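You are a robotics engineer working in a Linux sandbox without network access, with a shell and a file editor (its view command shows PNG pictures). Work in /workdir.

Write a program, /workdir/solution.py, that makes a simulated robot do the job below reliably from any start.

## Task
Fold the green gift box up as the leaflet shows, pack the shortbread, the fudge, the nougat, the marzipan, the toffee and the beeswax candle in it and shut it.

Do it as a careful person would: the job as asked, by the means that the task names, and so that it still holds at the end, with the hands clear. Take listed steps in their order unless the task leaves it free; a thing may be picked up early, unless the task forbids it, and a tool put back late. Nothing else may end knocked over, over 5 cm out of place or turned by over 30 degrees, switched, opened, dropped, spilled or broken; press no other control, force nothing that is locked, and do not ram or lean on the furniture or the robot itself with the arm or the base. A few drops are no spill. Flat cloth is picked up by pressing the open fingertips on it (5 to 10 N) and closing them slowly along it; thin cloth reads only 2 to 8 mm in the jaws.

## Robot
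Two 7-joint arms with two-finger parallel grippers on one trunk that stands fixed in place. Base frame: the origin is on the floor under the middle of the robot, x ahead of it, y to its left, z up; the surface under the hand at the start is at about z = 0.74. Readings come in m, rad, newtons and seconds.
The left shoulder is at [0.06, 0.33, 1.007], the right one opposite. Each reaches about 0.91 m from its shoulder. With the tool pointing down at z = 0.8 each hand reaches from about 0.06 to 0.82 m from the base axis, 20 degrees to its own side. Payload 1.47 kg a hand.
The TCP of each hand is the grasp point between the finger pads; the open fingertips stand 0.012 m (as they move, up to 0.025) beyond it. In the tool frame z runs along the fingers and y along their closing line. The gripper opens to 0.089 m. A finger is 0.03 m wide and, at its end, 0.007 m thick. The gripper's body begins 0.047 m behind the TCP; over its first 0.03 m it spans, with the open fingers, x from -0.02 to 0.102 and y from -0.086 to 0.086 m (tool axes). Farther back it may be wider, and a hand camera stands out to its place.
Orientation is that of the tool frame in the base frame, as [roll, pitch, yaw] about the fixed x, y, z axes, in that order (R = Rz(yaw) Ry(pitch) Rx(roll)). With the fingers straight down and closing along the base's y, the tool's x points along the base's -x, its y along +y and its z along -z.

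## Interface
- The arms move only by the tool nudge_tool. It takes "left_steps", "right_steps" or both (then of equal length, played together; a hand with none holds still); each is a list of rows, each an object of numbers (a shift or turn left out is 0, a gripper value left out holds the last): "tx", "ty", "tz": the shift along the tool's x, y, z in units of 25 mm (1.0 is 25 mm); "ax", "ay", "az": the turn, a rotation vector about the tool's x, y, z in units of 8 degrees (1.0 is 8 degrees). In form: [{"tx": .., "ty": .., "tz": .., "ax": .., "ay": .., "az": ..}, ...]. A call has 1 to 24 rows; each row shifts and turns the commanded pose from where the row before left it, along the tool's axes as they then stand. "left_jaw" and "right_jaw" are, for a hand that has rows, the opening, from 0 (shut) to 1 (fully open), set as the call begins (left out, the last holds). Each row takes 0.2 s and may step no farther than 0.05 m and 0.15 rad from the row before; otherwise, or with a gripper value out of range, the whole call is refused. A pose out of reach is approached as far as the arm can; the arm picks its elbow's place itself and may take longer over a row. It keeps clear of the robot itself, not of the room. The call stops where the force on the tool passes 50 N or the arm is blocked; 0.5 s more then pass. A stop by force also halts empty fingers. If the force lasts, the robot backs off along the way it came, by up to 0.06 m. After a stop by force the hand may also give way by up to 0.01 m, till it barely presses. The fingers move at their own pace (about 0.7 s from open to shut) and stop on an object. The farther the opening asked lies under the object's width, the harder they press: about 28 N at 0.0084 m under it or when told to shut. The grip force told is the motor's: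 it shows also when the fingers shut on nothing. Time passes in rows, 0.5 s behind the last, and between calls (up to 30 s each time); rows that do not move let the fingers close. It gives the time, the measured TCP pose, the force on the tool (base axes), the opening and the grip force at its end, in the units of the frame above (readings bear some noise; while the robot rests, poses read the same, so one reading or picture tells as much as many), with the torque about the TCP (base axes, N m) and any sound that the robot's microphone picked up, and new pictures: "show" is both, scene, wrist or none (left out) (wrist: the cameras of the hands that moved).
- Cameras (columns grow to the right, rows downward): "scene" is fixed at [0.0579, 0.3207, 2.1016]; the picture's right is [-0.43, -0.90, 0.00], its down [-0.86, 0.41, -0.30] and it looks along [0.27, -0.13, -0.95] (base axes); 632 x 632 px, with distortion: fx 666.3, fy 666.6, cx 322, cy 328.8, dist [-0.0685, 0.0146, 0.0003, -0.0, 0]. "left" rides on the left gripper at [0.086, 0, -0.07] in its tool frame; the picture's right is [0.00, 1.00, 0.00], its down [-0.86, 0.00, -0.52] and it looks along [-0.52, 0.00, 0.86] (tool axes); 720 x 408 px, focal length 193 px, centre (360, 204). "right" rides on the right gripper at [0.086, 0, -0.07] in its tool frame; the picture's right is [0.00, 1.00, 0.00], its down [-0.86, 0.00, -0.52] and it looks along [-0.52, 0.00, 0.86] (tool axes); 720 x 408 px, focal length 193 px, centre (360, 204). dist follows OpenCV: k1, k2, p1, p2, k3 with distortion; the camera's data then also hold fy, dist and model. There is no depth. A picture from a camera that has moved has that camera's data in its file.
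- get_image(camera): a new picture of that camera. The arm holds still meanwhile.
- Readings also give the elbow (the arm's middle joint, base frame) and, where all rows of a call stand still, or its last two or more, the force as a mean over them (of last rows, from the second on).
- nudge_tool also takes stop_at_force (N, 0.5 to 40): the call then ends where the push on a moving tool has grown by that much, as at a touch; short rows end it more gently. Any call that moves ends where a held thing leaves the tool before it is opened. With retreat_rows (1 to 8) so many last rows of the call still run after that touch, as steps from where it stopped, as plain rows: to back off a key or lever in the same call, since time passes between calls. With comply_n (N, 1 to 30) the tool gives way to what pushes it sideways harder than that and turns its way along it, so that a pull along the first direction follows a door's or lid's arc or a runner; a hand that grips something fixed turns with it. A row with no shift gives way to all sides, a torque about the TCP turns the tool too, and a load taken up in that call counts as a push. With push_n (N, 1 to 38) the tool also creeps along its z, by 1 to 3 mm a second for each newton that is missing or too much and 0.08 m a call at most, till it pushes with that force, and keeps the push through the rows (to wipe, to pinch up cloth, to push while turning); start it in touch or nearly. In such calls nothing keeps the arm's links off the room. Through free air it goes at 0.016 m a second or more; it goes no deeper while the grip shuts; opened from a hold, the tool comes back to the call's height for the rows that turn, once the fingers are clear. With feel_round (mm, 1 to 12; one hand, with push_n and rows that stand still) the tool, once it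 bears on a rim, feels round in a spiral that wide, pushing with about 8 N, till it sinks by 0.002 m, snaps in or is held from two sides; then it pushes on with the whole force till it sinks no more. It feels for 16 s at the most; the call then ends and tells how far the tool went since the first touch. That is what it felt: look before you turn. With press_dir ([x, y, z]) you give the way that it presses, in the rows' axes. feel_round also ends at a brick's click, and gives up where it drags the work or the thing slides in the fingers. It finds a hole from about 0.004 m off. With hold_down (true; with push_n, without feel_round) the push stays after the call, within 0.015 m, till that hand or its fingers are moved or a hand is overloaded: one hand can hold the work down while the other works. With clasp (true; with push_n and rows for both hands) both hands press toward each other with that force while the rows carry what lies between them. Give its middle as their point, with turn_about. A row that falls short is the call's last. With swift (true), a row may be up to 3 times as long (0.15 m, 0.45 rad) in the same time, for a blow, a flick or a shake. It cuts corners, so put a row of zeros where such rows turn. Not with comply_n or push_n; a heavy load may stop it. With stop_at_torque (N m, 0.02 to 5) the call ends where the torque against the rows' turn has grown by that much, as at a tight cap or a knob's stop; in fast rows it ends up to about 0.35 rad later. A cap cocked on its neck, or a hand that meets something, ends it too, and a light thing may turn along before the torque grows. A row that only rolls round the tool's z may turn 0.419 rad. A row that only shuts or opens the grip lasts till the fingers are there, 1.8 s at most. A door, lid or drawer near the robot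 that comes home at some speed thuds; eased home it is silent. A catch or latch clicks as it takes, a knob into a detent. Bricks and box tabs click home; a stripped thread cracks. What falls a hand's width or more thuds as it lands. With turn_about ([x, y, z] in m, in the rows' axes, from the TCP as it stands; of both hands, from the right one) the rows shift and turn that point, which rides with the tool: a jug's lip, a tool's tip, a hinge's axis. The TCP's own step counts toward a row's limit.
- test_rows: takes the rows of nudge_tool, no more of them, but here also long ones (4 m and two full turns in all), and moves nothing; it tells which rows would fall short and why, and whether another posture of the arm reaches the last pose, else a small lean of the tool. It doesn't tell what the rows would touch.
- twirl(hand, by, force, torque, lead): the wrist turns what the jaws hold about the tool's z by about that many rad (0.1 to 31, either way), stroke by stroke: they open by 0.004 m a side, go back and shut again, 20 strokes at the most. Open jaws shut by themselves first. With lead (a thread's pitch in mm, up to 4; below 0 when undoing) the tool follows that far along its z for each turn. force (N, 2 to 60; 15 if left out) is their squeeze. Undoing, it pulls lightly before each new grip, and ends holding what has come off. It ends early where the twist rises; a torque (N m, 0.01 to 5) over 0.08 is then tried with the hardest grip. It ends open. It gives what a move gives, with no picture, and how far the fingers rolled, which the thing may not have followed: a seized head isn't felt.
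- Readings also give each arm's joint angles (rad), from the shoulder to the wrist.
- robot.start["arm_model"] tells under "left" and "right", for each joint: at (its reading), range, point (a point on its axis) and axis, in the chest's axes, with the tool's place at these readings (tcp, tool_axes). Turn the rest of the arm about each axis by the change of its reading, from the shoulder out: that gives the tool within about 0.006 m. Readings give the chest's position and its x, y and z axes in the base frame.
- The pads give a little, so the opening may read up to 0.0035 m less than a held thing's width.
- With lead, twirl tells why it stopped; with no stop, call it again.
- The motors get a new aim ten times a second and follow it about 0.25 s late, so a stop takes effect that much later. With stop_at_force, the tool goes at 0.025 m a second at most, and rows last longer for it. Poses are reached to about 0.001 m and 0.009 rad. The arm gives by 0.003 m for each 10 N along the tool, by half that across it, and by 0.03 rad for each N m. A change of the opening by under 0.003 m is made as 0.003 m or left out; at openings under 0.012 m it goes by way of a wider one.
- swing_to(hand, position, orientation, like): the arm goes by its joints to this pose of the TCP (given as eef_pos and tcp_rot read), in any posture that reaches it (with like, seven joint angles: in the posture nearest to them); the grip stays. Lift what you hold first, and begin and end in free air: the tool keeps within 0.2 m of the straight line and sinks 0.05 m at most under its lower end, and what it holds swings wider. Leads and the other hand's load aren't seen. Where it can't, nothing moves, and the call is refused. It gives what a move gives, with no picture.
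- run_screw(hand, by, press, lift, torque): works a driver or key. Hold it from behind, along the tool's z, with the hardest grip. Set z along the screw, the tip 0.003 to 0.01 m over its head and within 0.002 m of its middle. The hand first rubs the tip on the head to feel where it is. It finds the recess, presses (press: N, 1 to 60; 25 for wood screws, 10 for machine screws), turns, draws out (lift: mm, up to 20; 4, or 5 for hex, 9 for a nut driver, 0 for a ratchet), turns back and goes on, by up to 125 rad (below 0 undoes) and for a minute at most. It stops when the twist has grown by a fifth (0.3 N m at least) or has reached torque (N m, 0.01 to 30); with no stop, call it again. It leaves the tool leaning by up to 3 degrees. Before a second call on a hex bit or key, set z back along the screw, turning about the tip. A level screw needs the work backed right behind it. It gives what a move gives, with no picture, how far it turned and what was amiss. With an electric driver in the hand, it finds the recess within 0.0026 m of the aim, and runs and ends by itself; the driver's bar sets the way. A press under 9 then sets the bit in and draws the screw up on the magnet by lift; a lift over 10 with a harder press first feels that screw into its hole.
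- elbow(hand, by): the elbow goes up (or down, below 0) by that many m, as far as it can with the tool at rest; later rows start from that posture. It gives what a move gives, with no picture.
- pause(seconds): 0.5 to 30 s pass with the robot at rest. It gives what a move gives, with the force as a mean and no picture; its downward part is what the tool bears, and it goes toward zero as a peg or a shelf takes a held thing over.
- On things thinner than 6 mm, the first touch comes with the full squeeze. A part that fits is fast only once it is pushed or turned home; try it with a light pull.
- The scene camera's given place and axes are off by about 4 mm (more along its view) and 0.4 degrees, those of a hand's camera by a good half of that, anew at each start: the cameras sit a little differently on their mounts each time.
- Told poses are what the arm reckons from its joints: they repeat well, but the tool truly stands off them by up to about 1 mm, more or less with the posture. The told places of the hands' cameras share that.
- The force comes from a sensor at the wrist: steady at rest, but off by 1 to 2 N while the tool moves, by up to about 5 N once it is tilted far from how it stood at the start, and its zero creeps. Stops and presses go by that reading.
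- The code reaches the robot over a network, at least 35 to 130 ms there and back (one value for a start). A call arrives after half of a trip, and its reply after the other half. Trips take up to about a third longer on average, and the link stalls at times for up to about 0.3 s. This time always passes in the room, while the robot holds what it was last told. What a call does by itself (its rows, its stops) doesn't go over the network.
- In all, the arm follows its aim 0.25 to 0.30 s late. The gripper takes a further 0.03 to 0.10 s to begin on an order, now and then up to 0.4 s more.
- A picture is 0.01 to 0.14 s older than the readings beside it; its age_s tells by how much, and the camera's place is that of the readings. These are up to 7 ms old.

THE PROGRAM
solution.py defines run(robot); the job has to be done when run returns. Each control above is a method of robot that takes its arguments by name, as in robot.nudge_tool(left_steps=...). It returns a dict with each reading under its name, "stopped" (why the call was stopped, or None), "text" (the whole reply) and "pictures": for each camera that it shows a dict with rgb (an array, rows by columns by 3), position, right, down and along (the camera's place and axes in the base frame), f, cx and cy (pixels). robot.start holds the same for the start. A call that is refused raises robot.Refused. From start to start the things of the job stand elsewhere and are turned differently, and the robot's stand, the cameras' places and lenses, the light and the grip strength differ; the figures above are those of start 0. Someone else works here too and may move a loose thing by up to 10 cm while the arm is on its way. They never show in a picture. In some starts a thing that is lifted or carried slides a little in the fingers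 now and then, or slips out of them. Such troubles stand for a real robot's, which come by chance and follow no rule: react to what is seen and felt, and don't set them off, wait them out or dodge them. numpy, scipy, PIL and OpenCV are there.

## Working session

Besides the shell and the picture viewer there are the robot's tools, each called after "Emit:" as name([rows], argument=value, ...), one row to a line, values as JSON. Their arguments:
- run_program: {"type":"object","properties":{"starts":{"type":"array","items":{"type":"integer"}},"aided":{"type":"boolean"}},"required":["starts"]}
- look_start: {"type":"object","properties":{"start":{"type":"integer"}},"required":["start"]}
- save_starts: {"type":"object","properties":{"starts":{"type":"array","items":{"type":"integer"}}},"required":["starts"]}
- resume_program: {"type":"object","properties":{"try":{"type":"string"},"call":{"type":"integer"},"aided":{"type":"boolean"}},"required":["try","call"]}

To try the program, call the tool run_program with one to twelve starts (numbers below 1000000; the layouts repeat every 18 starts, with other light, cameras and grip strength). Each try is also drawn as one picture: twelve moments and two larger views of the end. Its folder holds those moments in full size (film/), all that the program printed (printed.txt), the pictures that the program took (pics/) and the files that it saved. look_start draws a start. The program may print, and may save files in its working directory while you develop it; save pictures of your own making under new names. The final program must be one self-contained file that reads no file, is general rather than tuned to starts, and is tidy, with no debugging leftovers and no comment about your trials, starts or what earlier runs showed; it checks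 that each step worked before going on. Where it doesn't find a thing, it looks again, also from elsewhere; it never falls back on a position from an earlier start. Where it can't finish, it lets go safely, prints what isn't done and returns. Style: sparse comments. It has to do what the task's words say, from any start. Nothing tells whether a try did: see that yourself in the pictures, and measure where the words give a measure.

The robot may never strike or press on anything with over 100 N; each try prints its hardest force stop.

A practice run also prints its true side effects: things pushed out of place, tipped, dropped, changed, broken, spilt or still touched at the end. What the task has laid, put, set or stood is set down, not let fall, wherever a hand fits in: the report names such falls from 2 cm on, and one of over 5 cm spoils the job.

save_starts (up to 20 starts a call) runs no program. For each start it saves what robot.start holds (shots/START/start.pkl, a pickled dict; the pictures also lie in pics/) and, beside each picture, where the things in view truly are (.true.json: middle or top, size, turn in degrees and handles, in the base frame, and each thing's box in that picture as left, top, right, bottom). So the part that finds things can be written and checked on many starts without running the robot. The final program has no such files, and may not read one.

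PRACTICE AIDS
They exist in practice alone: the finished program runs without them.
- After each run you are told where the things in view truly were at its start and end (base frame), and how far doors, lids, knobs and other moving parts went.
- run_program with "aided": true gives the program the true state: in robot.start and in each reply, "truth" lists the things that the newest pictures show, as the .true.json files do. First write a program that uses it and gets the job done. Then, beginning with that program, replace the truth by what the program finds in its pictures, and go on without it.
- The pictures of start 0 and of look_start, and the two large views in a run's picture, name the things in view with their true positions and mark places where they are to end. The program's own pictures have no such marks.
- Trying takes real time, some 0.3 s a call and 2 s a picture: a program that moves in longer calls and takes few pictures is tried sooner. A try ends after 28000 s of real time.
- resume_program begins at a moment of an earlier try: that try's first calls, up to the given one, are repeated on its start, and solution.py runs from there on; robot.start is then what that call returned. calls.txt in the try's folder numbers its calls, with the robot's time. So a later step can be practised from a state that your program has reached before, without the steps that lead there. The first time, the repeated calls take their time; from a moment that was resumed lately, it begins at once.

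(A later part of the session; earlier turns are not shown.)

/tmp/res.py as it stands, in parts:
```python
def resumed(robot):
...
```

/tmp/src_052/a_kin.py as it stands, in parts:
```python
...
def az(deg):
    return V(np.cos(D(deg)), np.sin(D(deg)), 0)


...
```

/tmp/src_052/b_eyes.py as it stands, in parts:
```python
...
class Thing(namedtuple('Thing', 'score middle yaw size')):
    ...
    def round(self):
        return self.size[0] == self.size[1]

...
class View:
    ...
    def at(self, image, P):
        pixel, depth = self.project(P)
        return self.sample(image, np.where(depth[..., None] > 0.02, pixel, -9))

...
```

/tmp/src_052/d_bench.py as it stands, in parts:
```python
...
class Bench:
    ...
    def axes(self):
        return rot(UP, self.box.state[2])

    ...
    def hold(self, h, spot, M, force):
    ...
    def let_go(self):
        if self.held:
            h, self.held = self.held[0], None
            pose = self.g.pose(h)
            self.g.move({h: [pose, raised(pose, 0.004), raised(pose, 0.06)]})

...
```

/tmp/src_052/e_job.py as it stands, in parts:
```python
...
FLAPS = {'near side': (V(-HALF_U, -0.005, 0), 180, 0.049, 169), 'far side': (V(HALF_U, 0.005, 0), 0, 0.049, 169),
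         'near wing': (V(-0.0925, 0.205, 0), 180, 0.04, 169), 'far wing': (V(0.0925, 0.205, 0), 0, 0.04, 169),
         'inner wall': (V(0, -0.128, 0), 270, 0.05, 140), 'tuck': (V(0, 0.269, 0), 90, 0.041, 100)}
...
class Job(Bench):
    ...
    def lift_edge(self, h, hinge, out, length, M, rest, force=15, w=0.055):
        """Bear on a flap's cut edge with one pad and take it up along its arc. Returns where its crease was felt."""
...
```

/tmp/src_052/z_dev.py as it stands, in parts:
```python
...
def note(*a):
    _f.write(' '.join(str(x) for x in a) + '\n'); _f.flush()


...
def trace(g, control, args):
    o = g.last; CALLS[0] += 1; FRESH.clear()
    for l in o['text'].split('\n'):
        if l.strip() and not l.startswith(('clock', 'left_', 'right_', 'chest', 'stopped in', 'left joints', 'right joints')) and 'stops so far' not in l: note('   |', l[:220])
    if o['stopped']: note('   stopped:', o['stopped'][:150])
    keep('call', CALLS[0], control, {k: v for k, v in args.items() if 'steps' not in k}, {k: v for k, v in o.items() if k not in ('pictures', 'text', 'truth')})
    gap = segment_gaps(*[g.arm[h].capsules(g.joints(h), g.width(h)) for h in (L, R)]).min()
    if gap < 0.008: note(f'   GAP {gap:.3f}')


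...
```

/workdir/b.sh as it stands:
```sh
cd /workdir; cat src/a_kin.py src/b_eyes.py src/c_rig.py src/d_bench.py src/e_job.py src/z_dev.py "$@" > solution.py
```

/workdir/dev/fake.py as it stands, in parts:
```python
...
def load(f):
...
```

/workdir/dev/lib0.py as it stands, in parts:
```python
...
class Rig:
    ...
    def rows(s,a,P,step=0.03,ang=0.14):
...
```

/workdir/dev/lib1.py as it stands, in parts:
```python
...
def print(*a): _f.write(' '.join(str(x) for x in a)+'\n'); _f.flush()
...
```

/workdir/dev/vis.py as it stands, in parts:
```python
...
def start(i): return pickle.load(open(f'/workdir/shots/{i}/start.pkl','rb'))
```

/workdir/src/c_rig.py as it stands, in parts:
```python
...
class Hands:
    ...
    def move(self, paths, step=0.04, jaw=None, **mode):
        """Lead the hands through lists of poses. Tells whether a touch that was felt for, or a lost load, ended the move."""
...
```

```bash
cd /workdir; cat > /tmp/hj.py <<'E'
import sys,pickle,numpy as np
np.set_printoptions(precision=3,suppress=True,linewidth=220)
def hist(d):
    f=open(f'runs/{d}/hist.pkl','rb'); out=[]
    while 1:
        try: out.append(pickle.load(f))
        except EOFError: return out
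for d in sys.argv[1:]:
    H=[r for r in hist(d) if r[0]=='call']
    for i,r in enumerate(H):
        if r[4]['stopped'] and 'limit' in r[4]['stopped']:
            print('==',d,r[4]['stopped'])
            for s in H[i-2:i+1]:
                o=s[4]
                print(s[1],o['clock'],s[3])
                for h in ('left','right'):
                    print('    ',h[0],np.array(o[h+'_eef_pos']),np.array(o[h+'_joint angles']),np.array(o[h+'_elbow']),o[h+'_ft_force'])
E
python /tmp/hj.py 052_start64 052_start74 052_start75 052_start89
```

```text
== 052_start64 stopped in row 4 (right hand): the force on the tool passed its limit at 50 N (the readings are from after the stop); the commanded pose is now the measured one
71 110.7 {}
     l [0.49  0.177 0.766] [ 0.422  0.367 -0.098  2.192  0.127  0.695  1.864] [0.202 0.272 1.262] [3.1, -0.2, 0.3]
     r [0.383 0.101 0.765] [-1.372 -0.625  2.389  2.18   1.976  0.307 -0.211] [ 0.055 -0.125  1.222] [1.6, 1.3, 30.3]
72 112.6 {'push_n': 16, 'press_dir': [6.031950680398917e-17, -0.992546151641322, 0.12186934340514748]}
     l [0.486 0.178 0.769] [ 0.431  0.342 -0.101  2.22   0.12   0.677  1.874] [0.196 0.273 1.265] [12.0, 0.5, 0.1]
     r [0.382 0.1   0.765] [-1.372 -0.621  2.389  2.183  1.97   0.309 -0.211] [ 0.055 -0.125  1.223] [-0.3, 0.2, 31.6]
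73 113.8 {'push_n': 15, 'press_dir': [5.232569906437788e-17, -0.9007594748425044, 0.4343182801603632]}
     l [0.483 0.179 0.777] [ 0.433  0.316 -0.105  2.234  0.119  0.688  1.887] [0.19  0.276 1.269] [-1.0, -0.3, 0.2]
     r [0.381 0.1   0.767] [-1.367 -0.616  2.381  2.19   1.969  0.318 -0.215] [ 0.055 -0.126  1.224] [0.6, -1.2, 3.3]
== 052_start64 stopped in row 8 (left hand): the force on the tool passed its limit at 50 N (the readings are from after the stop); the commanded pose is now the measured one
190 313.2 {'right_jaw': 0.0}
     l [0.361 0.21  0.771] [ 0.59  -0.037 -0.323  2.791  1.094  0.447  0.925] [0.102 0.322 1.302] [-0.5, 0.7, 22.8]
     r [0.374 0.094 0.788] [ 1.065  0.449 -0.136  2.005  0.086  0.691  0.77 ] [ 0.151 -0.182  1.249] [-1.5, 2.7, 6.3]
192 314.6 {'right_jaw': 0.22522522522522523}
     l [0.361 0.209 0.771] [ 0.59  -0.037 -0.323  2.791  1.094  0.447  0.925] [0.102 0.322 1.302] [-0.5, 1.1, 22.9]
     r [0.374 0.096 0.788] [ 1.066  0.449 -0.136  2.004  0.082  0.691  0.775] [ 0.15  -0.181  1.248] [-0.1, 1.0, 3.5]
193 316.7 {'right_jaw': 0.22522522522522523}
     l [0.36  0.209 0.771] [ 0.588 -0.042 -0.321  2.794  1.079  0.45   0.939] [0.1   0.323 1.302] [-1.5, 0.4, 3.3]
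     r [0.327 0.09  0.778] [ 1.321  0.354 -0.278  2.257 -0.195  0.422  1.147] [ 0.111 -0.189  1.264] [0.6, -0.6, 0.2]
== 052_start74 stopped in row 3 (left hand): the force on the tool passed its limit at 50 N (the readings are from after the stop); the commanded pose is now the measured one
40 74.5 {}
     l [0.405 0.249 0.771] [ 0.424  0.094 -0.407  2.653  1.185  0.656  0.696] [0.137 0.318 1.294] [0.2, 0.7, 30.6]
     r [0.247 0.198 0.764] [ 0.894  0.595  0.391  1.908 -0.527  0.679 -0.112] [ 0.172 -0.158  1.222] [-2.1, 0.2, -0.4]
41 75.8 {'push_n': 16, 'press_dir': [-1.8187135356534602e-16, 0.992546151641322, 0.12186934340514748]}
     l [0.405 0.249 0.771] [ 0.424  0.094 -0.407  2.653  1.187  0.656  0.695] [0.138 0.318 1.294] [0.6, 0.8, 30.1]
     r [0.248 0.198 0.764] [ 0.883  0.607  0.4    1.892 -0.513  0.695 -0.136] [ 0.175 -0.157  1.22 ] [-11.9, -4.8, 1.2]
42 76.8 {'push_n': 15, 'press_dir': [-1.6848582396045876e-16, 0.9298324518705683, 0.3679831673437894]}
     l [0.405 0.249 0.771] [ 0.422  0.089 -0.405  2.655  1.182  0.654  0.7  ] [0.136 0.318 1.295] [0.0, 0.4, 2.5]
     r [0.249 0.198 0.766] [ 0.88   0.602  0.403  1.89  -0.508  0.7   -0.141] [ 0.175 -0.158  1.221] [0.2, -0.8, 2.2]
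== 052_start74 stopped in row 6 (left hand): the force on the tool passed its limit at 50 N (the readings are from after the stop); the commanded pose is now the measured one
188 311.6 {'right_jaw': 0.0}
     l [0.36  0.268 0.771] [ 0.136 -0.073 -0.075  2.829  1.035  0.489  0.873] [0.091 0.33  1.303] [0.0, 1.8, 23.1]
     r [0.383 0.155 0.794] [ 1.005  0.588 -0.026  1.747  0.019  0.806  0.782] [ 0.172 -0.157  1.222] [-2.8, -0.7, 12.4]
190 312.9 {'right_jaw': 0.22522522522522523}
     l [0.36  0.268 0.771] [ 0.136 -0.073 -0.075  2.829  1.035  0.489  0.874] [0.091 0.33  1.303] [-0.3, 1.9, 23.6]
     r [0.383 0.157 0.791] [ 1.011  0.599 -0.028  1.74   0.017  0.806  0.789] [ 0.172 -0.154  1.22 ] [-1.0, -2.1, 5.6]
191 314.6 {'right_jaw': 0.22522522522522523}
     l [0.358 0.267 0.771] [ 0.134 -0.08  -0.073  2.833  1.018  0.497  0.89 ] [0.089 0.33  1.303] [-0.4, -0.1, 2.7]
     r [0.354 0.15  0.786] [ 1.147  0.497 -0.105  1.965 -0.117  0.583  0.983] [ 0.141 -0.163  1.24 ] [0.4, -1.1, -0.1]
== 052_start75 stopped in row 4 (left hand): the force on the tool passed its limit at 50 N (the readings are from after the stop); the commanded pose is now the measured one
171 272.5 {'right_jaw': 0.0}
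     l [0.4   0.196 0.771] [ 0.307  0.077 -0.045  2.649  1.04   0.489  0.937] [0.132 0.31  1.295] [0.3, 0.5, 23.5]
     r [0.408 0.08  0.789] [ 1.011  0.471 -0.148  1.965  0.094  0.707  0.749] [ 0.162 -0.182  1.244] [-1.2, 2.6, 9.4]
173 274.2 {'right_jaw': 0.22522522522522523}
     l [0.4   0.196 0.771] [ 0.307  0.077 -0.045  2.649  1.04   0.489  0.937] [0.132 0.31  1.295] [0.0, 0.8, 24.2]
     r [0.406 0.083 0.787] [ 1.009  0.48  -0.143  1.96   0.099  0.705  0.747] [ 0.163 -0.181  1.243] [-0.6, 3.0, 2.1]
174 275.5 {'right_jaw': 0.22522522522522523}
     l [0.4   0.196 0.772] [ 0.305  0.075 -0.045  2.649  1.03   0.494  0.948] [0.131 0.31  1.295] [0.3, 0.0, 0.0]
     r [0.396 0.078 0.785] [ 1.075  0.431 -0.182  2.068  0.026  0.588  0.85 ] [ 0.149 -0.186  1.252] [0.4, 0.5, 0.6]
== 052_start89 stopped in row 4 (left hand): the force on the tool passed its limit at 50 N (the readings are from after the stop); the commanded pose is now the measured one
142 222.0 {}
     l [0.385 0.262 0.77 ] [ 0.276  0.019 -0.229  2.717  0.946  0.553  0.834] [0.118 0.326 1.299] [-1.1, 0.3, 30.2]
     r [0.401 0.063 0.765] [0.709 0.447 0.129 2.119 0.056 0.503 0.702] [ 0.187 -0.212  1.249] [-0.7, -3.8, 4.1]
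143 223.7 {'push_n': 16, 'press_dir': [6.031950680398916e-17, -0.992546151641322, 0.12186934340514748]}
     l [0.385 0.262 0.77 ] [ 0.276  0.019 -0.229  2.717  0.946  0.552  0.834] [0.118 0.326 1.299] [-1.0, 1.0, 30.2]
     r [0.401 0.065 0.765] [0.723 0.456 0.119 2.101 0.045 0.52  0.721] [ 0.188 -0.209  1.247] [-1.7, -13.6, 6.8]
144 224.9 {'push_n': 15, 'press_dir': [5.3865016097667506e-17, -0.920454223950557, 0.39085038264223015]}
     l [0.385 0.264 0.771] [ 0.276  0.012 -0.229  2.721  0.934  0.55   0.848] [0.116 0.327 1.299] [-0.6, 1.1, 3.2]
     r [0.401 0.066 0.773] [0.717 0.438 0.124 2.1   0.049 0.539 0.721] [ 0.185 -0.212  1.25 ] [-0.1, 0.2, 0.1]
== 052_start89 stopped in row 4 (left hand): the force on the tool passed its limit at 50 N (the readings are from after the stop); the commanded pose is now the measured one
158 241.6 {}
     l [0.385 0.267 0.77 ] [ 0.262  0.017 -0.227  2.719  0.934  0.555  0.841] [0.117 0.327 1.299] [-0.8, 0.2, 30.3]
     r [0.402 0.068 0.766] [0.709 0.456 0.134 2.105 0.061 0.504 0.696] [ 0.189 -0.21   1.247] [0.8, -3.0, 2.4]
159 243.3 {'push_n': 16, 'press_dir': [6.027402320282121e-17, -0.9921724561368324, 0.12487520684029019]}
     l [0.385 0.267 0.77 ] [ 0.262  0.017 -0.227  2.719  0.932  0.555  0.841] [0.117 0.327 1.299] [-0.5, 0.5, 30.0]
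     r [0.402 0.07  0.765] [0.73  0.468 0.117 2.084 0.044 0.527 0.728] [ 0.189 -0.206  1.245] [0.0, -13.2, 4.7]
160 244.6 {'push_n': 15, 'press_dir': [5.379088387350546e-17, -0.919518263584937, 0.39304727824237873]}
     l [0.384 0.268 0.771] [ 0.262  0.012 -0.227  2.721  0.915  0.553  0.859] [0.116 0.327 1.299] [-1.0, 1.9, 4.2]
     r [0.401 0.073 0.774] [0.726 0.449 0.124 2.08  0.045 0.548 0.728] [ 0.186 -0.21   1.249] [0.4, 1.0, 0.5]
== 052_start89 stopped in row 5 (left hand): the force on the tool passed its limit at 50 N (the readings are from after the stop); the commanded pose is now the measured one
224 337.2 {'right_jaw': 0.0}
     l [0.406 0.272 0.77 ] [ 0.227  0.075 -0.218  2.644  0.913  0.585  0.848] [0.134 0.325 1.295] [0.4, 1.9, 21.8]
     r [0.415 0.155 0.792] [ 1.03   0.646 -0.11   1.662  0.091  0.834  0.806] [ 0.177 -0.146  1.209] [-3.0, 0.6, 9.4]
226 338.4 {'right_jaw': 0.22522522522522523}
     l [0.406 0.272 0.77 ] [ 0.227  0.073 -0.218  2.644  0.911  0.586  0.85 ] [0.133 0.325 1.295] [0.0, 1.8, 22.6]
     r [0.415 0.157 0.789] [ 1.028  0.66  -0.106  1.648  0.094  0.84   0.806] [ 0.179 -0.144  1.207] [0.4, 2.1, 0.3]
227 339.9 {'right_jaw': 0.22522522522522523}
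     l [0.405 0.272 0.771] [ 0.227  0.072 -0.218  2.646  0.902  0.59   0.857] [0.133 0.325 1.296] [-1.0, 1.7, 2.7]
     r [0.397 0.153 0.788] [ 1.119  0.586 -0.154  1.803  0.019  0.689  0.916] [ 0.157 -0.149  1.222] [-0.3, -1.4, 2.0]
```

```bash
cd /workdir; ls runs | tr '\n' ' '; cat > /tmp/hk.py <<'E'
import sys,pickle,glob,numpy as np
np.set_printoptions(precision=2,suppress=True,linewidth=220)
def hist(d):
    f=open(f'{d}/hist.pkl','rb'); out=[]
    while 1:
        try: out.append(pickle.load(f))
        except Exception: return out
for d in sorted(glob.glob('runs/0[3-9]*')):
    try: H=[r for r in hist(d) if r[0]=='call']
    except Exception: continue
    for i,r in enumerate(H):
        s=r[4]['stopped']
        if s and ('limit' in s or 'block' in s):
            h='left' if 'left hand' in s else 'right'
            o=H[i-1][4]; n=r[4]
            print(d[5:],r[1],h[0],s[11:18],s[30:60],'moved',np.round(np.linalg.norm(np.array(o[h+'_eef_pos'])-n[h+'_eef_pos'])*1000),np.array(o[h+'_eef_pos']),np.array(o[h+'_joint angles']),o[h+'_ft_force'])
E
python /tmp/hk.py
```

```text
003_start14 004_start16 005_start16 006_start16 007_start16 008_start17 009_start17 010_start17 011_start17 012_start17 013_start17 014_start10 014_start17 014_start4 015_start10 015_start17 015_start3 015_start7 016_start17 016_start3 016_start8 017_start16 018_start1 018_start3 018_start5 018_start7 019_start3 019_start5 019_start7 020_start3 020_start5 020_start7 021_start5 022_start3 022_start5 022_start7 023_start3 023_start5 024_start3 024_start5 025_start3 026_start3 027_start3 028_start3 029_start3 030_start3 031_start3 032_start3 033_start3 034_start3 035_start3 036_start3 037_start3 038_start1 038_start12 038_start13 038_start3 038_start7 038_start8 039_start0 039_start10 039_start11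 039_start14 039_start15 039_start16 039_start17 039_start2 039_start4 039_start5 039_start6 039_start9 040_start0 040_start11 040_start14 040_start19 040_start21 040_start25 040_start26 040_start30 040_start31 040_start4 040_start5 040_start9 041_start20 041_start21 041_start24 041_start26 041_start28 041_start33 041_start34 041_start35 041_start36 041_start4 041_start41 041_start47 043_start35 044_start35 045_start35 046_start55 046_start56 046_start58 046_start59 046_start61 046_start63 046_start64 046_start65 046_start66 046_start67 046_start68 046_start69 047_start61 048_start61 049_start65 050_start61 051_start61 052_start61 052_start64 052_start65 052_start72 052_start73 052_start74 052_start75 052_start77 052_start78 052_start80 052_start88 052_start89 038_start3 371 r row 7 (  the force on the tool passed  moved 128.0 [ 0.46 -0.05  0.96] [ 0.85  0.06 -0.23  1.99  0.01  1.09  2.18] [-0.5, -0.2, 0.5]
038_start7 34 l row 5 ( the force on the tool passed i moved 1.0 [0.4  0.18 0.77] [ 0.41  0.13 -0.21  2.6   1.15  0.65  0.71] [2.2, -0.8, 30.5]
038_start7 213 r row 15  : the force on the tool passed moved 51.0 [0.32 0.1  0.86] [ 1.    0.17  0.09  2.19 -0.3   0.7   1.26] [-0.2, -0.7, -1.1]
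038_start8 28 l row 10   the force on the tool passed  moved 2.0 [0.47 0.07 0.77] [0.19 0.48 0.17 2.07 0.67 0.84 1.46] [5.0, 0.0, 32.0]
038_start8 116 l row 5 ( the force on the tool passed i moved 1.0 [0.44 0.16 0.77] [0.31 0.18 0.05 2.53 1.1  0.42 1.09] [0.9, 1.2, 31.5]
039_start14 85 r row 11  : the force on the tool passed moved 6.0 [0.46 0.16 0.77] [0.36 0.72 0.52 1.9  0.49 0.28 1.75] [-3.4, -1.5, 33.8]
039_start5 278 r row 10  : the arm was blocked; the com moved 7.0 [0.49 0.29 0.78] [0.94 0.93 0.04 1.46 0.18 0.19 2.24] [0.2, -0.9, -0.6]
039_start5 289 r row 10  : the arm was blocked; the com moved 7.0 [0.49 0.29 0.78] [0.95 0.92 0.03 1.47 0.23 0.19 2.19] [0.1, -1.1, -0.3]
039_start5 300 r row 1 (  the arm was blocked; the comm moved 1.0 [0.49 0.29 0.77] [0.96 0.94 0.01 1.46 0.28 0.18 2.16] [1.0, 0.4, 28.7]
039_start5 311 r row 1 (  the arm was blocked; the comm moved 1.0 [0.49 0.29 0.77] [ 0.99  0.95 -0.01  1.44  0.33  0.21  2.14] [0.5, 0.5, 28.7]
039_start5 321 r row 10  : the arm was blocked; the com moved 8.0 [0.49 0.29 0.78] [ 1.    0.93 -0.03  1.45  0.36  0.21  2.12] [0.0, -1.1, -0.3]
040_start21 236 l row 5 ( the force on the tool passed i moved 1.0 [0.43 0.19 0.77] [-0.19  0.18  0.37  2.56  1.15  0.54  1.34] [1.5, -0.2, 32.8]
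040_start26 160 l row 2 ( the force on the tool passed i moved 1.0 [0.44 0.16 0.77] [0.23 0.2  0.1  2.5  1.   0.46 1.07] [-1.0, 2.8, 32.6]
040_start26 481 r row 17  : the force on the tool passed moved 19.0 [ 0.46 -0.05  0.82] [0.2  0.27 0.39 2.22 0.03 0.61 2.04] [0.3, -2.5, -0.5]
040_start4 132 l row 4 ( the force on the tool passed i moved 1.0 [0.36 0.26 0.77] [ 0.31 -0.04 -0.25  2.79  0.93  0.53  0.86] [0.0, 0.2, 32.6]
040_start5 30 l row 9 ( the force on the tool passed i moved 2.0 [0.61 0.26 0.77] [-0.16  0.51  0.2   2.07  1.    0.48  1.19] [1.7, 0.3, 31.3]
040_start5 180 l row 5 ( the force on the tool passed i moved 2.0 [0.54 0.27 0.77] [ 0.07  0.37 -0.07  2.23  0.83  0.64  1.05] [-0.7, 2.5, 30.0]
041_start20 156 l row 7 ( the force on the tool passed i moved 3.0 [0.35 0.26 0.77] [ 0.63 -0.11 -0.56  2.85  0.97  0.44  0.93] [-0.6, -1.3, 19.2]
041_start33 59 r row 4 (  the force on the tool passed  moved 1.0 [0.45 0.08 0.77] [0.54 0.51 0.22 2.07 0.68 0.36 1.66] [-2.3, -1.7, 33.5]
041_start4 237 l row 5 ( the force on the tool passed i moved 1.0 [0.39 0.22 0.77] [-0.23  0.08  0.32  2.67  1.12  0.61  1.23] [2.0, -0.3, 23.3]
041_start41 30 l row 8 ( the force on the tool passed i moved 2.0 [0.61 0.26 0.77] [-0.15  0.51  0.19  2.06  1.    0.48  1.19] [2.0, 0.6, 29.4]
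043_start35 229 l row 6 ( the force on the tool passed i moved 1.0 [0.41 0.22 0.77] [-0.24  0.12  0.31  2.62  1.09  0.61  1.26] [1.3, 0.7, 27.8]
046_start56 33 l row 9 ( the force on the tool passed i moved 2.0 [0.41 0.25 0.77] [ 0.41  0.09 -0.39  2.66  1.2   0.64  0.69] [1.9, 0.8, 28.5]
046_start56 50 l row 9 ( the force on the tool passed i moved 2.0 [0.41 0.25 0.77] [-0.04  0.11  0.06  2.63  1.14  0.62  0.73] [-2.0, 0.8, 30.5]
046_start65 415 l row 17   the force on the tool passed  moved 3.0 [0.45 0.21 0.77] [-0.23  0.2   0.36  2.52  1.16  0.52  1.36] [1.0, 0.4, 30.2]
052_start64 73 r row 4 (  the force on the tool passed  moved 2.0 [0.38 0.1  0.77] [-1.37 -0.62  2.39  2.18  1.97  0.31 -0.21] [-0.3, 0.2, 31.6]
052_start64 193 l row 8 ( the force on the tool passed i moved 2.0 [0.36 0.21 0.77] [ 0.59 -0.04 -0.32  2.79  1.09  0.45  0.93] [-0.5, 1.1, 22.9]
052_start74 42 l row 3 ( the force on the tool passed i moved 0.0 [0.4  0.25 0.77] [ 0.42  0.09 -0.41  2.65  1.19  0.66  0.69] [0.6, 0.8, 30.1]
052_start74 191 l row 6 ( the force on the tool passed i moved 3.0 [0.36 0.27 0.77] [ 0.14 -0.07 -0.07  2.83  1.03  0.49  0.87] [-0.3, 1.9, 23.6]
052_start75 174 l row 4 ( the force on the tool passed i moved 1.0 [0.4  0.2  0.77] [ 0.31  0.08 -0.04  2.65  1.04  0.49  0.94] [0.0, 0.8, 24.2]
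052_start89 144 l row 4 ( the force on the tool passed i moved 2.0 [0.39 0.26 0.77] [ 0.28  0.02 -0.23  2.72  0.95  0.55  0.83] [-1.0, 1.0, 30.2]
052_start89 160 l row 4 ( the force on the tool passed i moved 1.0 [0.38 0.27 0.77] [ 0.26  0.02 -0.23  2.72  0.93  0.56  0.84] [-0.5, 0.5, 30.0]
052_start89 227 l row 5 ( the force on the tool passed i moved 1.0 [0.41 0.27 0.77] [ 0.23  0.07 -0.22  2.64  0.91  0.59  0.85] [0.0, 1.8, 22.6]
```

```bash
cd /workdir; ls runs/052_start89; grep -rn -i "hardest" runs/0[3-9]*/*.txt | cut -c1-200 | head -50; sed -n 140,148p runs/052_start89/calls.txt | cut -c1-400
```

```text
calls.txt
film
film.png
hist.pkl
log.txt
pics
printed.txt
solution.py
runs/038_start7/log.txt:145:   | hardest press of base, trunk or arm so far: 50 N
140 219.3 s get_image
141 220.4 s nudge_tool
142 222.0 s nudge_tool
143 223.7 s nudge_tool
144 224.9 s nudge_tool
145 228.1 s nudge_tool
146 231.1 s nudge_tool
147 231.2 s get_image
148 231.2 s get_image
```

```bash
cd /workdir; cat > /tmp/hr.py <<'E'
import sys,pickle,glob,numpy as np,collections
from scipy.spatial.transform import Rotation as Rot
np.set_printoptions(precision=2,suppress=True,linewidth=220)
def hist(d):
    f=open(f'{d}/hist.pkl','rb'); out=[]
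    while 1:
        try: out.append(pickle.load(f))
        except Exception: return out
T=collections.Counter(); N=collections.Counter(); rows=[]
for d in sorted(glob.glob('runs/0[3-9]*')):
    if d[5:8] not in ('038','039','040','041','046','052'): continue
    try: H=[r for r in hist(d) if r[0]=='call']
    except Exception: continue
    for a,b in zip(H,H[1:]):
        o,n=a[4],b[4]
        for h in ('left','right'):
            if o[h+'_ft_force'][2]>15 and np.linalg.norm(np.array(o[h+'_eef_pos'])-n[h+'_eef_pos'])<0.0065 and o[h+'_eef_pos'][2]<0.78:
                M=Rot.from_euler('xyz',o[h+'_tcp_rot']).as_matrix()
                key=(h[0],round(M[2,0],1),round(abs(M[2,1]),1))
                s=n['stopped'] or ''
                ev='limit' in s and h in s
                T[key]+=n['clock']-o['clock']; N[key]+=ev
                rows.append((h=='left',n['clock']-o['clock'],ev,o[h+'_ft_force'][2],*o[h+'_joint angles'],o[h+'_finger_force'],o[h+'_eef_pos'][0],M[2,1]))
for k in sorted(T): print(k,round(T[k]),N[k])
A=np.array(rows)
for name,c in (('F',3),('q4',7),('q5',8),('q6',9),('grip',11),('x',12),('yz',13)):
    B=A[A[:,0]==1]
    e=np.quantile(B[:,c],np.linspace(0,1,7))
    print(name,[(round(lo,3),int(B[(B[:,c]>=lo)&(B[:,c]<hi),1].sum()),int(B[(B[:,c]>=lo)&(B[:,c]<hi),2].sum())) for lo,hi in zip(e,e[1:])])
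E
python /tmp/hr.py
```

```text
('l', np.float64(-0.6), np.float64(0.0)) 5 0
('l', np.float64(-0.5), np.float64(0.0)) 1364 6
('l', np.float64(-0.5), np.float64(0.3)) 941 3
('l', np.float64(-0.4), np.float64(0.0)) 6671 11
('l', np.float64(-0.4), np.float64(0.2)) 253 0
('l', np.float64(-0.4), np.float64(0.3)) 462 1
('l', np.float64(-0.3), np.float64(0.2)) 824 0
('l', np.float64(-0.3), np.float64(0.3)) 47 0
('l', np.float64(-0.3), np.float64(0.5)) 14 0
('l', np.float64(-0.2), np.float64(0.4)) 39 0
('l', np.float64(0.0), np.float64(0.5)) 4 0
('l', np.float64(0.1), np.float64(0.5)) 167 0
('l', np.float64(0.1), np.float64(0.6)) 21 0
('r', np.float64(-0.6), np.float64(0.0)) 149 0
('r', np.float64(-0.5), np.float64(0.0)) 3284 1
('r', np.float64(-0.5), np.float64(0.3)) 38 0
('r', np.float64(-0.4), np.float64(0.0)) 831 1
('r', np.float64(-0.4), np.float64(0.2)) 8 0
('r', np.float64(-0.4), np.float64(0.3)) 758 0
('r', np.float64(-0.3), np.float64(0.2)) 30 0
('r', np.float64(-0.3), np.float64(0.5)) 107 0
('r', np.float64(0.0), np.float64(0.4)) 25 0
('r', np.float64(0.0), np.float64(0.5)) 6 0
('r', np.float64(0.1), np.float64(0.5)) 69 1
F [(np.float64(15.7), 1913, 4), (np.float64(23.4), 1968, 2), (np.float64(27.7), 1714, 2), (np.float64(30.0), 1740, 8), (np.float64(31.5), 1604, 4), (np.float64(32.8), 1867, 1)]
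q4 [(np.float64(1.541), 1703, 3), (np.float64(2.196), 1782, 1), (np.float64(2.307), 1788, 0), (np.float64(2.466), 1800, 3), (np.float64(2.539), 1866, 7), (np.float64(2.667), 1864, 7)]
q5 [(np.float64(0.295), 1761, 1), (np.float64(0.677), 1779, 1), (np.float64(0.833), 1949, 1), (np.float64(0.914), 1731, 4), (np.float64(0.981), 1786, 5), (np.float64(1.066), 1800, 9)]
q6 [(np.float64(0.222), 1653, 5), (np.float64(0.482), 1853, 6), (np.float64(0.541), 1787, 3), (np.float64(0.6), 1940, 4), (np.float64(0.653), 1803, 2), (np.float64(0.792), 1771, 1)]
grip [(np.float64(12.8), 1766, 6), (np.float64(18.0), 1677, 6), (np.float64(21.4), 1392, 2), (np.float64(21.8), 1744, 2), (np.float64(22.0), 1896, 4), (np.float64(22.2), 2332, 1)]
x [(np.float64(0.353), 1840, 7), (np.float64(0.396), 1880, 7), (np.float64(0.43), 1769, 2), (np.float64(0.449), 1835, 2), (np.float64(0.478), 1767, 0), (np.float64(0.526), 1709, 3)]
yz [(np.float64(-0.545), 1723, 4), (np.float64(-0.243), 1809, 2), (np.float64(-0.001), 1765, 3), (np.float64(0.001), 1846, 6), (np.float64(0.003), 1776, 3), (np.float64(0.006), 1869, 3)]
```

```bash
cd /workdir; cat dev/mkres.py; python dev/mkres.py 052_start89:140 052_start89:136; cat /tmp/x.py; python - <<'E'
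import pickle
o=pickle.load(open('/workdir/shots/0/start.pkl','rb'))
print(o['text'][-600:])
E
```

```text
"""mkres.py RUN:CALL ... -> /tmp/res.py"""
import sys,pickle,base64,zlib; sys.path.insert(0,'/workdir/dev')
from lib import *
S={}
for a in sys.argv[1:]:
    run,n=a.split(':'); n=int(n); H=hist(run)
    see=[r for r in H if r[0]=='see' and r[1]<=n][-1]; job=[r for r in H if r[0]=='job' and r[1]<=n][-1]
    if job[1]!=n:
        for r in H:
            if r[0]=='spot' and job[1]<r[1]<=n and r[9][0]>.42: job[2][r[2]]=r[9]
    st=pickle.load(open(f"/workdir/shots/{int(run.split('start')[1]) if os.path.exists('/workdir/shots/'+run.split('start')[1]) else int(run.split('start')[1]) % 18}/start.pkl",'rb'))
    clock=[float(l.split()[1]) for l in open(f'/workdir/runs/{run}/calls.txt') if l.split()[0]==str(n)][0]
    S[clock]=({k:st[k] for k in ('arm_model','chest axes','chest position')},see[7],see[8],job,n)
open('/tmp/res.py','w').write(f'''

def resumed(robot):
    import base64, zlib
    S = pickle.loads(zlib.decompress(base64.b64decode({base64.b64encode(zlib.compress(pickle.dumps(S)))!r})))
    extra, mount, gain, rec, n = S[min(S, key=lambda c: abs(c - robot.start['clock']))]
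    robot.start.update(extra)
    j = Job.__new__(Job)
    j.robot, j.g, j.eyes = robot, Hands(robot), Eyes.__new__(Eyes)
    j.eyes.box, j.eyes.mount, j.eyes.gain = Box(), mount, gain
    j.box, g = j.eyes.box, j.g
    _, _, things, j.held, (g.fence, g.slopes), g.cmd, g.jaw, g.zero, j.box.state = rec[:9]
    j.chosen, j.spoilt, j.fallen = None, [], None
    if len(rec) > 9: g.rise = rec[9]
    if rec[1] != n: j.held, g.cmd, g.jaw = None, {{h: g.pose(h) for h in (L, R)}}, {{h: g.width(h) for h in (L, R)}}
    j.things = {{k: Thing(*t) for k, t in things.items()}}
    j.last_seen, j.doing, j.creases = j.box.state.copy(), '', ['near side']
    j.moored = {{k: j.box.state[:3].copy() for k in MOORINGS}}
    CALLS[0] = n; j.locked = j.box['front wall'] > 80
    learn(robot.start)
    note('resumed', n, robot.start['clock'])
    return j
''')

def run(robot):
    j = resumed(robot)
    j.creases = ['back wall']
    j.fallen = 'toffee'
    j.things['toffee'] = j.things['toffee']._replace(middle=V(*j.g.cmd[R][0][:2], TABLE))
    j.until('packing', j.pack, 'toffee', [])
    note('DONE')

left_torque: [-0.02, 0.01, 0.0]
left_gripper_width: 0.0887
left_finger_force: 0.1
left_joint angles: [1.084, -0.567, -0.602, 2.124, -0.312, 1.504, -2.56]
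left_elbow: [0.0299, 0.4511, 1.2768]
right_eef_pos: [0.4516, -0.1005, 0.9976]
right_tcp_rot: [-3.14, 0.0, -3.14]
right_ft_force: [0.2, 0.2, 0.0]
right_torque: [-0.02, 0.03, 0.01]
right_gripper_width: 0.0887
right_finger_force: 0.1
right_joint angles: [0.456, -0.07, 0.073, 2.03, 0.003, 1.182, -2.616]
right_elbow: [0.0869, -0.3129, 1.3029]
chest position: [0.0001, -0.0001, 1.0069]
chest axes: [[1.0, 0.0, 0.0], [0.0, 1.0, 0.0], [0.0, 0.0, 1.0]]
```

```bash
cd /workdir; sed -i "s/ and 'stops so far' not in l: note/ and ('stops so far' not in l or o['stopped']): note/" src/z_dev.py; cat > /tmp/x.py <<'E'

def run(robot):
    j = resumed(robot); g = j.g
    hinge, out, length, most = FLAPS['inner wall']
    M = j.axes.T @ g.cmd[R][1]
    raw = g.call
    def call(control, **a):
        rows = a.get('right_steps')
        if 'push_n' in a and len(rows) == 5:
            for r in rows:
                for k in range(2):
                    o = raw(control, **{**a, 'right_steps': [{n: v / 2 for n, v in r.items()}]})
                    note(o['clock'], 'L', j.at(L) * 1000, o['left_ft_force'], o['left_torque'], o['left_finger_force'], o['left_gripper_width'], 'R', j.at(R) * 1000, o['right_ft_force'])
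                    if o['stopped']: return o
            return o
        return raw(control, **a)
    g.call = call
    try:
        j.lift_edge(R, hinge, out, length, M, 0)
    except Stopped as e:
        note(g.last['text'])
    note('DONE')
E
sh b.sh /tmp/res.py /tmp/x.py
```

```text
(no output)
```

Emit:
resume_program(try="052_start89", call=140, aided=true)

```text
start 89: the program ran to its end; ended at 235 s after 15 calls; force stops 0; side effects: gift box is still touched; picture: runs/053_start89/film.png
truly, at the start (base frame, m): green gift box middle [0.4, 0.229, 0.741], turned 2.0 degrees; shortbread middle [0.398, -0.234, 0.75], turned 108.0 degrees; green gift box inside top [0.4, 0.23, 0.743], turned 2.0 degrees; fudge middle [0.319, -0.107, 0.75], turned -61.0 degrees; nougat middle [0.514, -0.124, 0.75], turned 62.0 degrees; marzipan middle [0.348, -0.012, 0.749], turned 172.0 degrees; toffee middle [0.322, -0.212, 0.749], turned 161.0 degrees; beeswax candle middle [0.395, -0.095, 0.75], turned 140.0 degrees; green gift box front wall middle [0.404, 0.128, 0.741], turned to -0.0 degrees (shut 90.0, open 0.0); green gift box wall top middle [0.405, 0.101, 0.741], turned to -0.0 degrees (shut 90.0, open 0.0); green gift box inner wall middle [0.406, 0.074, 0.741], turned to -0.0 degrees (shut 90.0, open 0.0); green gift box right front ear middle [0.525, 0.131, 0.741], turned to -0.0 degrees (shut 90.0, open 0.0); green gift box right side middle [0.521, 0.233, 0.741], turned to 0.0 degrees (shut 90.0, open 0.0); green gift box left front ear middle [0.284, 0.122, 0.741], turned to -0.0 degrees (shut 90.0, open 0.0); green gift box left side middle [0.28, 0.224, 0.741], turned to -0.0 degrees (shut 90.0, open 0.0); green gift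 box back wall middle [0.396, 0.329, 0.741], turned to -0.0 degrees (shut 90.0, open 0.0)
truly, at the end (base frame, m): green gift box middle [0.388, 0.216, 0.741], turned 4.0 degrees; shortbread middle [0.398, -0.234, 0.75], turned 108.0 degrees; green gift box inside top [0.388, 0.217, 0.743], turned 4.0 degrees; fudge middle [0.319, -0.107, 0.75], turned -61.0 degrees; nougat middle [0.514, -0.124, 0.75], turned 62.0 degrees; marzipan middle [0.348, -0.012, 0.749], turned 172.0 degrees; toffee middle [0.322, -0.212, 0.749], turned 161.0 degrees; beeswax candle middle [0.395, -0.095, 0.75], turned 140.0 degrees; green gift box back wall middle [0.381, 0.316, 0.741], turned to 0.0 degrees (shut 90.0, open 0.0); green gift box inner wall middle [0.4, 0.064, 0.754], turned to 28.7 degrees (shut 90.0, open 0.0); green gift box right back ear middle [0.457, 0.294, 0.77], turned to 89.8 degrees (shut 90.0, open 0.0); green gift box left back ear middle [0.308, 0.283, 0.771], turned to 89.8 degrees (shut 90.0, open 0.0); green gift box wall top middle [0.398, 0.088, 0.742], turned to 1.5 degrees (shut 90.0, open 0.0); green gift box front wall middle [0.396, 0.115, 0.741], turned to -0.0 degrees (shut 90.0, open 0.0); green gift box right side middle [0.489, 0.223, 0.765], turned to 79.3 degrees (shut 90.0, open 0.0); green gift box left side middle [0.287, 0.208, 0.765], turned to 78.0 degrees (shut 90.0, open 0.0)
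truly, parts that move: green gift box front wall turns from 90 (shut) to 0 (open) degrees: -0 at the start, -0 to 0.3 on the way, -0 at the end; green gift box wall top turns from 90 (shut) to 0 (open) degrees: -0 at the start, -0 to 15.8 on the way, 1.5 at the end; green gift box inner wall turns from 90 (shut) to 0 (open) degrees: -0 at the start, -0 to 64.1 on the way, 28.7 at the end; green gift box right front ear turns from 90 (shut) to 0 (open) degrees: -0 at the start, -69.5 to 158.8 on the way, 82.3 at the end; green gift box right side turns from 90 (shut) to 0 (open) degrees: 0 at the start, 0 to 158.2 on the way, 79.3 at the end; green gift box left front ear turns from 90 (shut) to 0 (open) degrees: -0 at the start, -71.5 to 159.8 on the way, 83.1 at the end; green gift box left side turns from 90 (shut) to 0 (open) degrees: -0 at the start, -0 to 158.8 on the way, 78 at the end; green gift box back wall turns from 90 (shut) to 0 (open) degrees: -0 at the start, -0.1 to 0.1 on the way, 0 at the end
```

```bash
cd /workdir; cat runs/053_start89/log.txt | cut -c1-250
```

```text
resumed 140 219.3
#142 in t=221.9 r p=[   0.8 -177.2    0.5] F=[-2.  -4.6  4. ]  
#143 in t=223.7 r p=[   0.9 -175.6   -0. ] F=[ -3.  -14.1   6.4]  
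224.5 L [ 0.565 37.356  8.4  ] [-1.2, 1.1, 30.5] [0.04, 0.05, 0.01] 18.1 0.0 R [   1.043 -148.155    0.626] [0.2, -12.5, 0.5]
225.3 L [ 0.572 37.456  8.4  ] [-1.0, 1.6, 30.3] [0.03, 0.07, 0.0] 17.7 0.0 R [   1.302 -147.42     3.821] [0.8, -14.2, 0.8]
226.1 L [ 0.588 37.699  8.379] [-1.1, 1.8, 30.5] [0.07, 0.06, 0.0] 18.1 0.0 R [   1.539 -146.937    7.321] [0.5, -13.8, 1.4]
226.8 L [ 0.595 37.799  8.779] [-1.0, 2.0, 30.6] [0.11, 0.06, 0.0] 17.9 0.0 R [   1.325 -146.165   11.016] [0.3, -14.9, 2.2]
227.6 L [ 0.635 37.998  8.779] [-0.5, 3.4, 30.5] [0.11, 0.02, -0.01] 18.1 0.0 R [   1.415 -144.993   13.914] [0.1, -15.7, 2.6]
228.4 L [ 0.642 38.098  8.779] [-0.2, 3.6, 30.7] [0.11, 0.07, -0.03] 17.7 0.0 R [   1.491 -143.972   16.816] [0.6, -15.1, 3.1]
229.2 L [ 0.677 38.12   8.769] [-0.2, 3.8, 30.5] [0.08, 0.05, -0.01] 18.0 0.0 R [   1.382 -142.76    19.816] [0.6, -15.3, 3.5]
230.0 L [ 0.685 38.22   8.769] [-0.4, 3.7, 30.8] [0.13, 0.05, -0.02] 18.2 0.0 R [   1.635 -141.024   23.421] [2.1, -14.4, 4.3]
230.8 L [ 0.692 38.32   8.769] [-0.4, 3.9, 30.1] [0.09, 0.01, 0.0] 18.2 0.0 R [   1.456 -139.454   25.516] [1.5, -14.7, 5.1]
231.6 L [ 0.692 38.32   8.769] [-0.3, 4.1, 30.1] [0.09, 0.02, -0.03] 17.4 0.0 R [   1.477 -137.851   28.416] [1.6, -14.4, 5.8]
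#153 a42 t=231.6 r p=[   1.3 -165.5   28.2] F=[  0.3 -15.    5.2]  
#154 a72 t=232.8 r p=[   1.3 -140.8   46.2] F=[ 2.7 -6.9 10.7]  
DONE
```

```bash
cd /workdir; cat > /tmp/x.py <<'E'

def run(robot):
    j = resumed(robot); g = j.g
    hinge, out, length, most = FLAPS['inner wall']
    M = j.axes.T @ g.cmd[R][1]
    try:
        j.lift_edge(R, hinge, out, length, M, 0)
    except Stopped as e:
        note(g.last['text'])
    note('DONE')
E
sh b.sh /tmp/res.py /tmp/x.py
```

```text
(no output)
```

Emit:
resume_program(try="052_start89", call=140)

```text
start 89: the program ran to its end; ended at 228 s after 6 calls; force stops 0; side effects: gift box is still touched; picture: runs/054_start89/film.png
truly, at the start (base frame, m): green gift box middle [0.4, 0.229, 0.741], turned 2.0 degrees; shortbread middle [0.398, -0.234, 0.75], turned 108.0 degrees; green gift box inside top [0.4, 0.23, 0.743], turned 2.0 degrees; fudge middle [0.319, -0.107, 0.75], turned -61.0 degrees; nougat middle [0.514, -0.124, 0.75], turned 62.0 degrees; marzipan middle [0.348, -0.012, 0.749], turned 172.0 degrees; toffee middle [0.322, -0.212, 0.749], turned 161.0 degrees; beeswax candle middle [0.395, -0.095, 0.75], turned 140.0 degrees; green gift box front wall middle [0.404, 0.128, 0.741], turned to -0.0 degrees (shut 90.0, open 0.0); green gift box wall top middle [0.405, 0.101, 0.741], turned to -0.0 degrees (shut 90.0, open 0.0); green gift box inner wall middle [0.406, 0.074, 0.741], turned to -0.0 degrees (shut 90.0, open 0.0); green gift box right front ear middle [0.525, 0.131, 0.741], turned to -0.0 degrees (shut 90.0, open 0.0); green gift box right side middle [0.521, 0.233, 0.741], turned to 0.0 degrees (shut 90.0, open 0.0); green gift box left front ear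 middle [0.284, 0.122, 0.741], turned to -0.0 degrees (shut 90.0, open 0.0); green gift box left side middle [0.28, 0.224, 0.741], turned to -0.0 degrees (shut 90.0, open 0.0); green gift box back wall middle [0.396, 0.329, 0.741], turned to -0.0 degrees (shut 90.0, open 0.0)
truly, at the end (base frame, m): green gift box middle [0.388, 0.216, 0.741], turned 4.0 degrees; shortbread middle [0.398, -0.234, 0.75], turned 108.0 degrees; green gift box inside top [0.388, 0.218, 0.743], turned 4.0 degrees; fudge middle [0.319, -0.107, 0.75], turned -61.0 degrees; nougat middle [0.514, -0.124, 0.75], turned 62.0 degrees; marzipan middle [0.348, -0.012, 0.749], turned 172.0 degrees; toffee middle [0.322, -0.212, 0.749], turned 161.0 degrees; beeswax candle middle [0.395, -0.095, 0.75], turned 140.0 degrees; green gift box back wall middle [0.381, 0.317, 0.742], turned to 0.0 degrees (shut 90.0, open 0.0); green gift box inner wall middle [0.4, 0.065, 0.754], turned to 28.4 degrees (shut 90.0, open 0.0); green gift box right back ear middle [0.457, 0.295, 0.77], turned to 89.8 degrees (shut 90.0, open 0.0); green gift box left back ear middle [0.308, 0.284, 0.771], turned to 89.8 degrees (shut 90.0, open 0.0); green gift box wall top middle [0.398, 0.089, 0.742], turned to 2.1 degrees (shut 90.0, open 0.0); green gift box front wall middle [0.396, 0.116, 0.741], turned to -0.0 degrees (shut 90.0, open 0.0); green gift box right side middle [0.489, 0.224, 0.765], turned to 79.3 degrees (shut 90.0, open 0.0); green gift box left side middle [0.287, 0.209, 0.765], turned to 78.0 degrees (shut 90.0, open 0.0)
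truly, parts that move: green gift box front wall turns from 90 (shut) to 0 (open) degrees: -0 at the start, -0 to -0 on the way, -0 at the end; green gift box wall top turns from 90 (shut) to 0 (open) degrees: -0 at the start, -0 to 16.6 on the way, 2.1 at the end; green gift box inner wall turns from 90 (shut) to 0 (open) degrees: -0 at the start, -0 to 63.9 on the way, 28.4 at the end; green gift box right front ear turns from 90 (shut) to 0 (open) degrees: -0 at the start, -0 to 82.3 on the way, 82.3 at the end; green gift box right side turns from 90 (shut) to 0 (open) degrees: 0 at the start, 0 to 79.3 on the way, 79.3 at the end; green gift box left front ear turns from 90 (shut) to 0 (open) degrees: -0 at the start, -0 to 83.1 on the way, 83.1 at the end; green gift box left side turns from 90 (shut) to 0 (open) degrees: -0 at the start, -0 to 78 on the way, 78 at the end; green gift box back wall turns from 90 (shut) to 0 (open) degrees: -0 at the start, -0 to -0 on the way, 0 at the end
```

```bash
cd /workdir; cat runs/054_start89/log.txt | cut -c1-250
```

```text
resumed 140 219.3
#142 in t=221.9 r p=[   0.9 -177.3    0.4] F=[-2.  -4.6  4. ]  
#143 in t=223.7 r p=[   1.  -175.5   -0.2] F=[ -3.1 -14.1   6.4]  
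#144 a42 t=225.3 r p=[   1.1 -164.7   27.9] F=[ -0.  -13.4   4.6]  
#145 a72 t=226.5 r p=[   1.2 -140.    46.2] F=[ 1.2 -7.1 11.5]  
DONE
```

```bash
cd /workdir; cat > /tmp/x.py <<'E'

def run(robot):
    j = resumed(robot); g = j.g
    h, spot, M = j.held
    for amp in (0.0008, 0.002, 0.004):
        for k in range(8):
            p, N = g.cmd[L]
            try:
                g.move({L: [(p + amp * az(a), N) for a in range(0, 690, 30)] + [(p, N)]})
                note(amp, k, g.last['clock'], g.last['left_ft_force'], g.last['left_finger_force'])
            except Stopped as e:
                note(g.last['text'][-300:])
                j.let_go(); j.hold(L, spot, M, 31)
    note('DONE')
E
sh b.sh /tmp/res.py /tmp/x.py
```

```text
(no output)
```

Emit:
resume_program(try="052_start89", call=140)

```text
start 89: the program ran to its end; ended at 349 s after 24 calls; force stops 0; side effects: gift box is still touched; picture: runs/055_start89/film.png
truly, at the start (base frame, m): green gift box middle [0.4, 0.229, 0.741], turned 2.0 degrees; shortbread middle [0.398, -0.234, 0.75], turned 108.0 degrees; green gift box inside top [0.4, 0.23, 0.743], turned 2.0 degrees; fudge middle [0.319, -0.107, 0.75], turned -61.0 degrees; nougat middle [0.514, -0.124, 0.75], turned 62.0 degrees; marzipan middle [0.348, -0.012, 0.749], turned 172.0 degrees; toffee middle [0.322, -0.212, 0.749], turned 161.0 degrees; beeswax candle middle [0.395, -0.095, 0.75], turned 140.0 degrees; green gift box front wall middle [0.404, 0.128, 0.741], turned to -0.0 degrees (shut 90.0, open 0.0); green gift box wall top middle [0.405, 0.101, 0.741], turned to -0.0 degrees (shut 90.0, open 0.0); green gift box inner wall middle [0.406, 0.074, 0.741], turned to -0.0 degrees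 (shut 90.0, open 0.0); green gift box right front ear middle [0.525, 0.131, 0.741], turned to -0.0 degrees (shut 90.0, open 0.0); green gift box right side middle [0.521, 0.233, 0.741], turned to 0.0 degrees (shut 90.0, open 0.0); green gift box left front ear middle [0.284, 0.122, 0.741], turned to -0.0 degrees (shut 90.0, open 0.0); green gift box left side middle [0.28, 0.224, 0.741], turned to -0.0 degrees (shut 90.0, open 0.0); green gift box back wall middle [0.396, 0.329, 0.741], turned to -0.0 degrees (shut 90.0, open 0.0)
truly, at the end (base frame, m): green gift box middle [0.389, 0.214, 0.741], turned 4.0 degrees; shortbread middle [0.398, -0.234, 0.75], turned 108.0 degrees; green gift box inside top [0.389, 0.216, 0.743], turned 4.0 degrees; fudge middle [0.319, -0.107, 0.75], turned -61.0 degrees; nougat middle [0.514, -0.124, 0.75], turned 62.0 degrees; marzipan middle [0.348, -0.012, 0.749], turned 172.0 degrees; toffee middle [0.322, -0.212, 0.749], turned 161.0 degrees; beeswax candle middle [0.395, -0.095, 0.75], turned 140.0 degrees; green gift box back wall middle [0.382, 0.314, 0.741], turned to 0.0 degrees (shut 90.0, open 0.0); green gift box right back ear middle [0.458, 0.292, 0.77], turned to 89.8 degrees (shut 90.0, open 0.0); green gift box left back ear middle [0.309, 0.282, 0.771], turned to 89.8 degrees (shut 90.0, open 0.0); green gift box inner wall middle [0.4, 0.059, 0.742], turned to -0.0 degrees (shut 90.0, open 0.0); green gift box wall top middle [0.398, 0.086, 0.742], turned to 0.0 degrees (shut 90.0, open 0.0); green gift box front wall middle [0.396, 0.113, 0.742], turned to 0.0 degrees (shut 90.0, open 0.0); green gift box right side middle [0.49, 0.221, 0.765], turned to 79.3 degrees (shut 90.0, open 0.0); green gift box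 left side middle [0.288, 0.207, 0.765], turned to 78.0 degrees (shut 90.0, open 0.0)
truly, parts that move: green gift box front wall turns from 90 (shut) to 0 (open) degrees: -0 at the start, -0 to -0 on the way, 0 at the end; green gift box wall top turns from 90 (shut) to 0 (open) degrees: -0 at the start, -0 to -0 on the way, 0 at the end; green gift box inner wall turns from 90 (shut) to 0 (open) degrees: -0 at the start, -0 to -0 on the way, -0 at the end; green gift box right front ear turns from 90 (shut) to 0 (open) degrees: -0 at the start, -0 to -0 on the way, -0 at the end; green gift box right side turns from 90 (shut) to 0 (open) degrees: 0 at the start, 0 to 79.3 on the way, 79.3 at the end; green gift box left front ear turns from 90 (shut) to 0 (open) degrees: -0 at the start, -0 to -0 on the way, -0 at the end; green gift box left side turns from 90 (shut) to 0 (open) degrees: -0 at the start, -0 to 78 on the way, 78 at the end; green gift box back wall turns from 90 (shut) to 0 (open) degrees: -0 at the start, -0 to -0 on the way, 0 at the end
```

```bash
cd /workdir; cat runs/055_start89/log.txt | cut -c1-250
```

```text
resumed 140 219.3
0.0008 0 224.7 [-1.0, 0.4, 30.9] 17.7
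0.0008 1 230.1 [-1.0, 0.5, 31.1] 18.2
0.0008 2 235.5 [-1.1, 0.5, 30.9] 18.2
0.0008 3 240.9 [-1.2, 0.4, 31.0] 18.0
0.0008 4 246.4 [-1.1, 0.7, 30.8] 18.4
0.0008 5 251.8 [-1.1, 0.3, 30.9] 18.3
0.0008 6 257.2 [-1.3, 0.3, 30.9] 17.8
0.0008 7 262.6 [-1.1, 0.1, 30.5] 18.0
0.002 0 268.1 [-1.1, 0.1, 30.6] 18.0
0.002 1 273.5 [-1.2, 0.6, 30.8] 18.2
0.002 2 278.9 [-0.9, 0.5, 30.5] 18.1
0.002 3 284.3 [-1.1, 0.4, 30.7] 18.2
0.002 4 289.7 [-1.2, 0.4, 30.5] 17.5
0.002 5 295.1 [-2.2, 2.4, 31.1] 17.9
0.002 6 300.6 [-2.0, 2.7, 31.2] 17.6
0.002 7 306.0 [-2.2, 2.5, 31.1] 18.2
0.004 0 311.4 [-2.4, 2.6, 31.4] 17.9
0.004 1 316.8 [-2.1, 2.7, 31.4] 17.7
0.004 2 322.2 [0.7, 1.0, 29.6] 17.9
0.004 3 327.6 [0.7, 1.1, 29.7] 18.3
0.004 4 333.0 [0.2, 1.0, 29.3] 18.0
0.004 5 338.4 [0.7, 0.7, 29.2] 18.2
0.004 6 343.8 [0.5, 1.1, 30.1] 18.1
0.004 7 349.2 [0.6, 1.2, 29.6] 17.6
DONE
```

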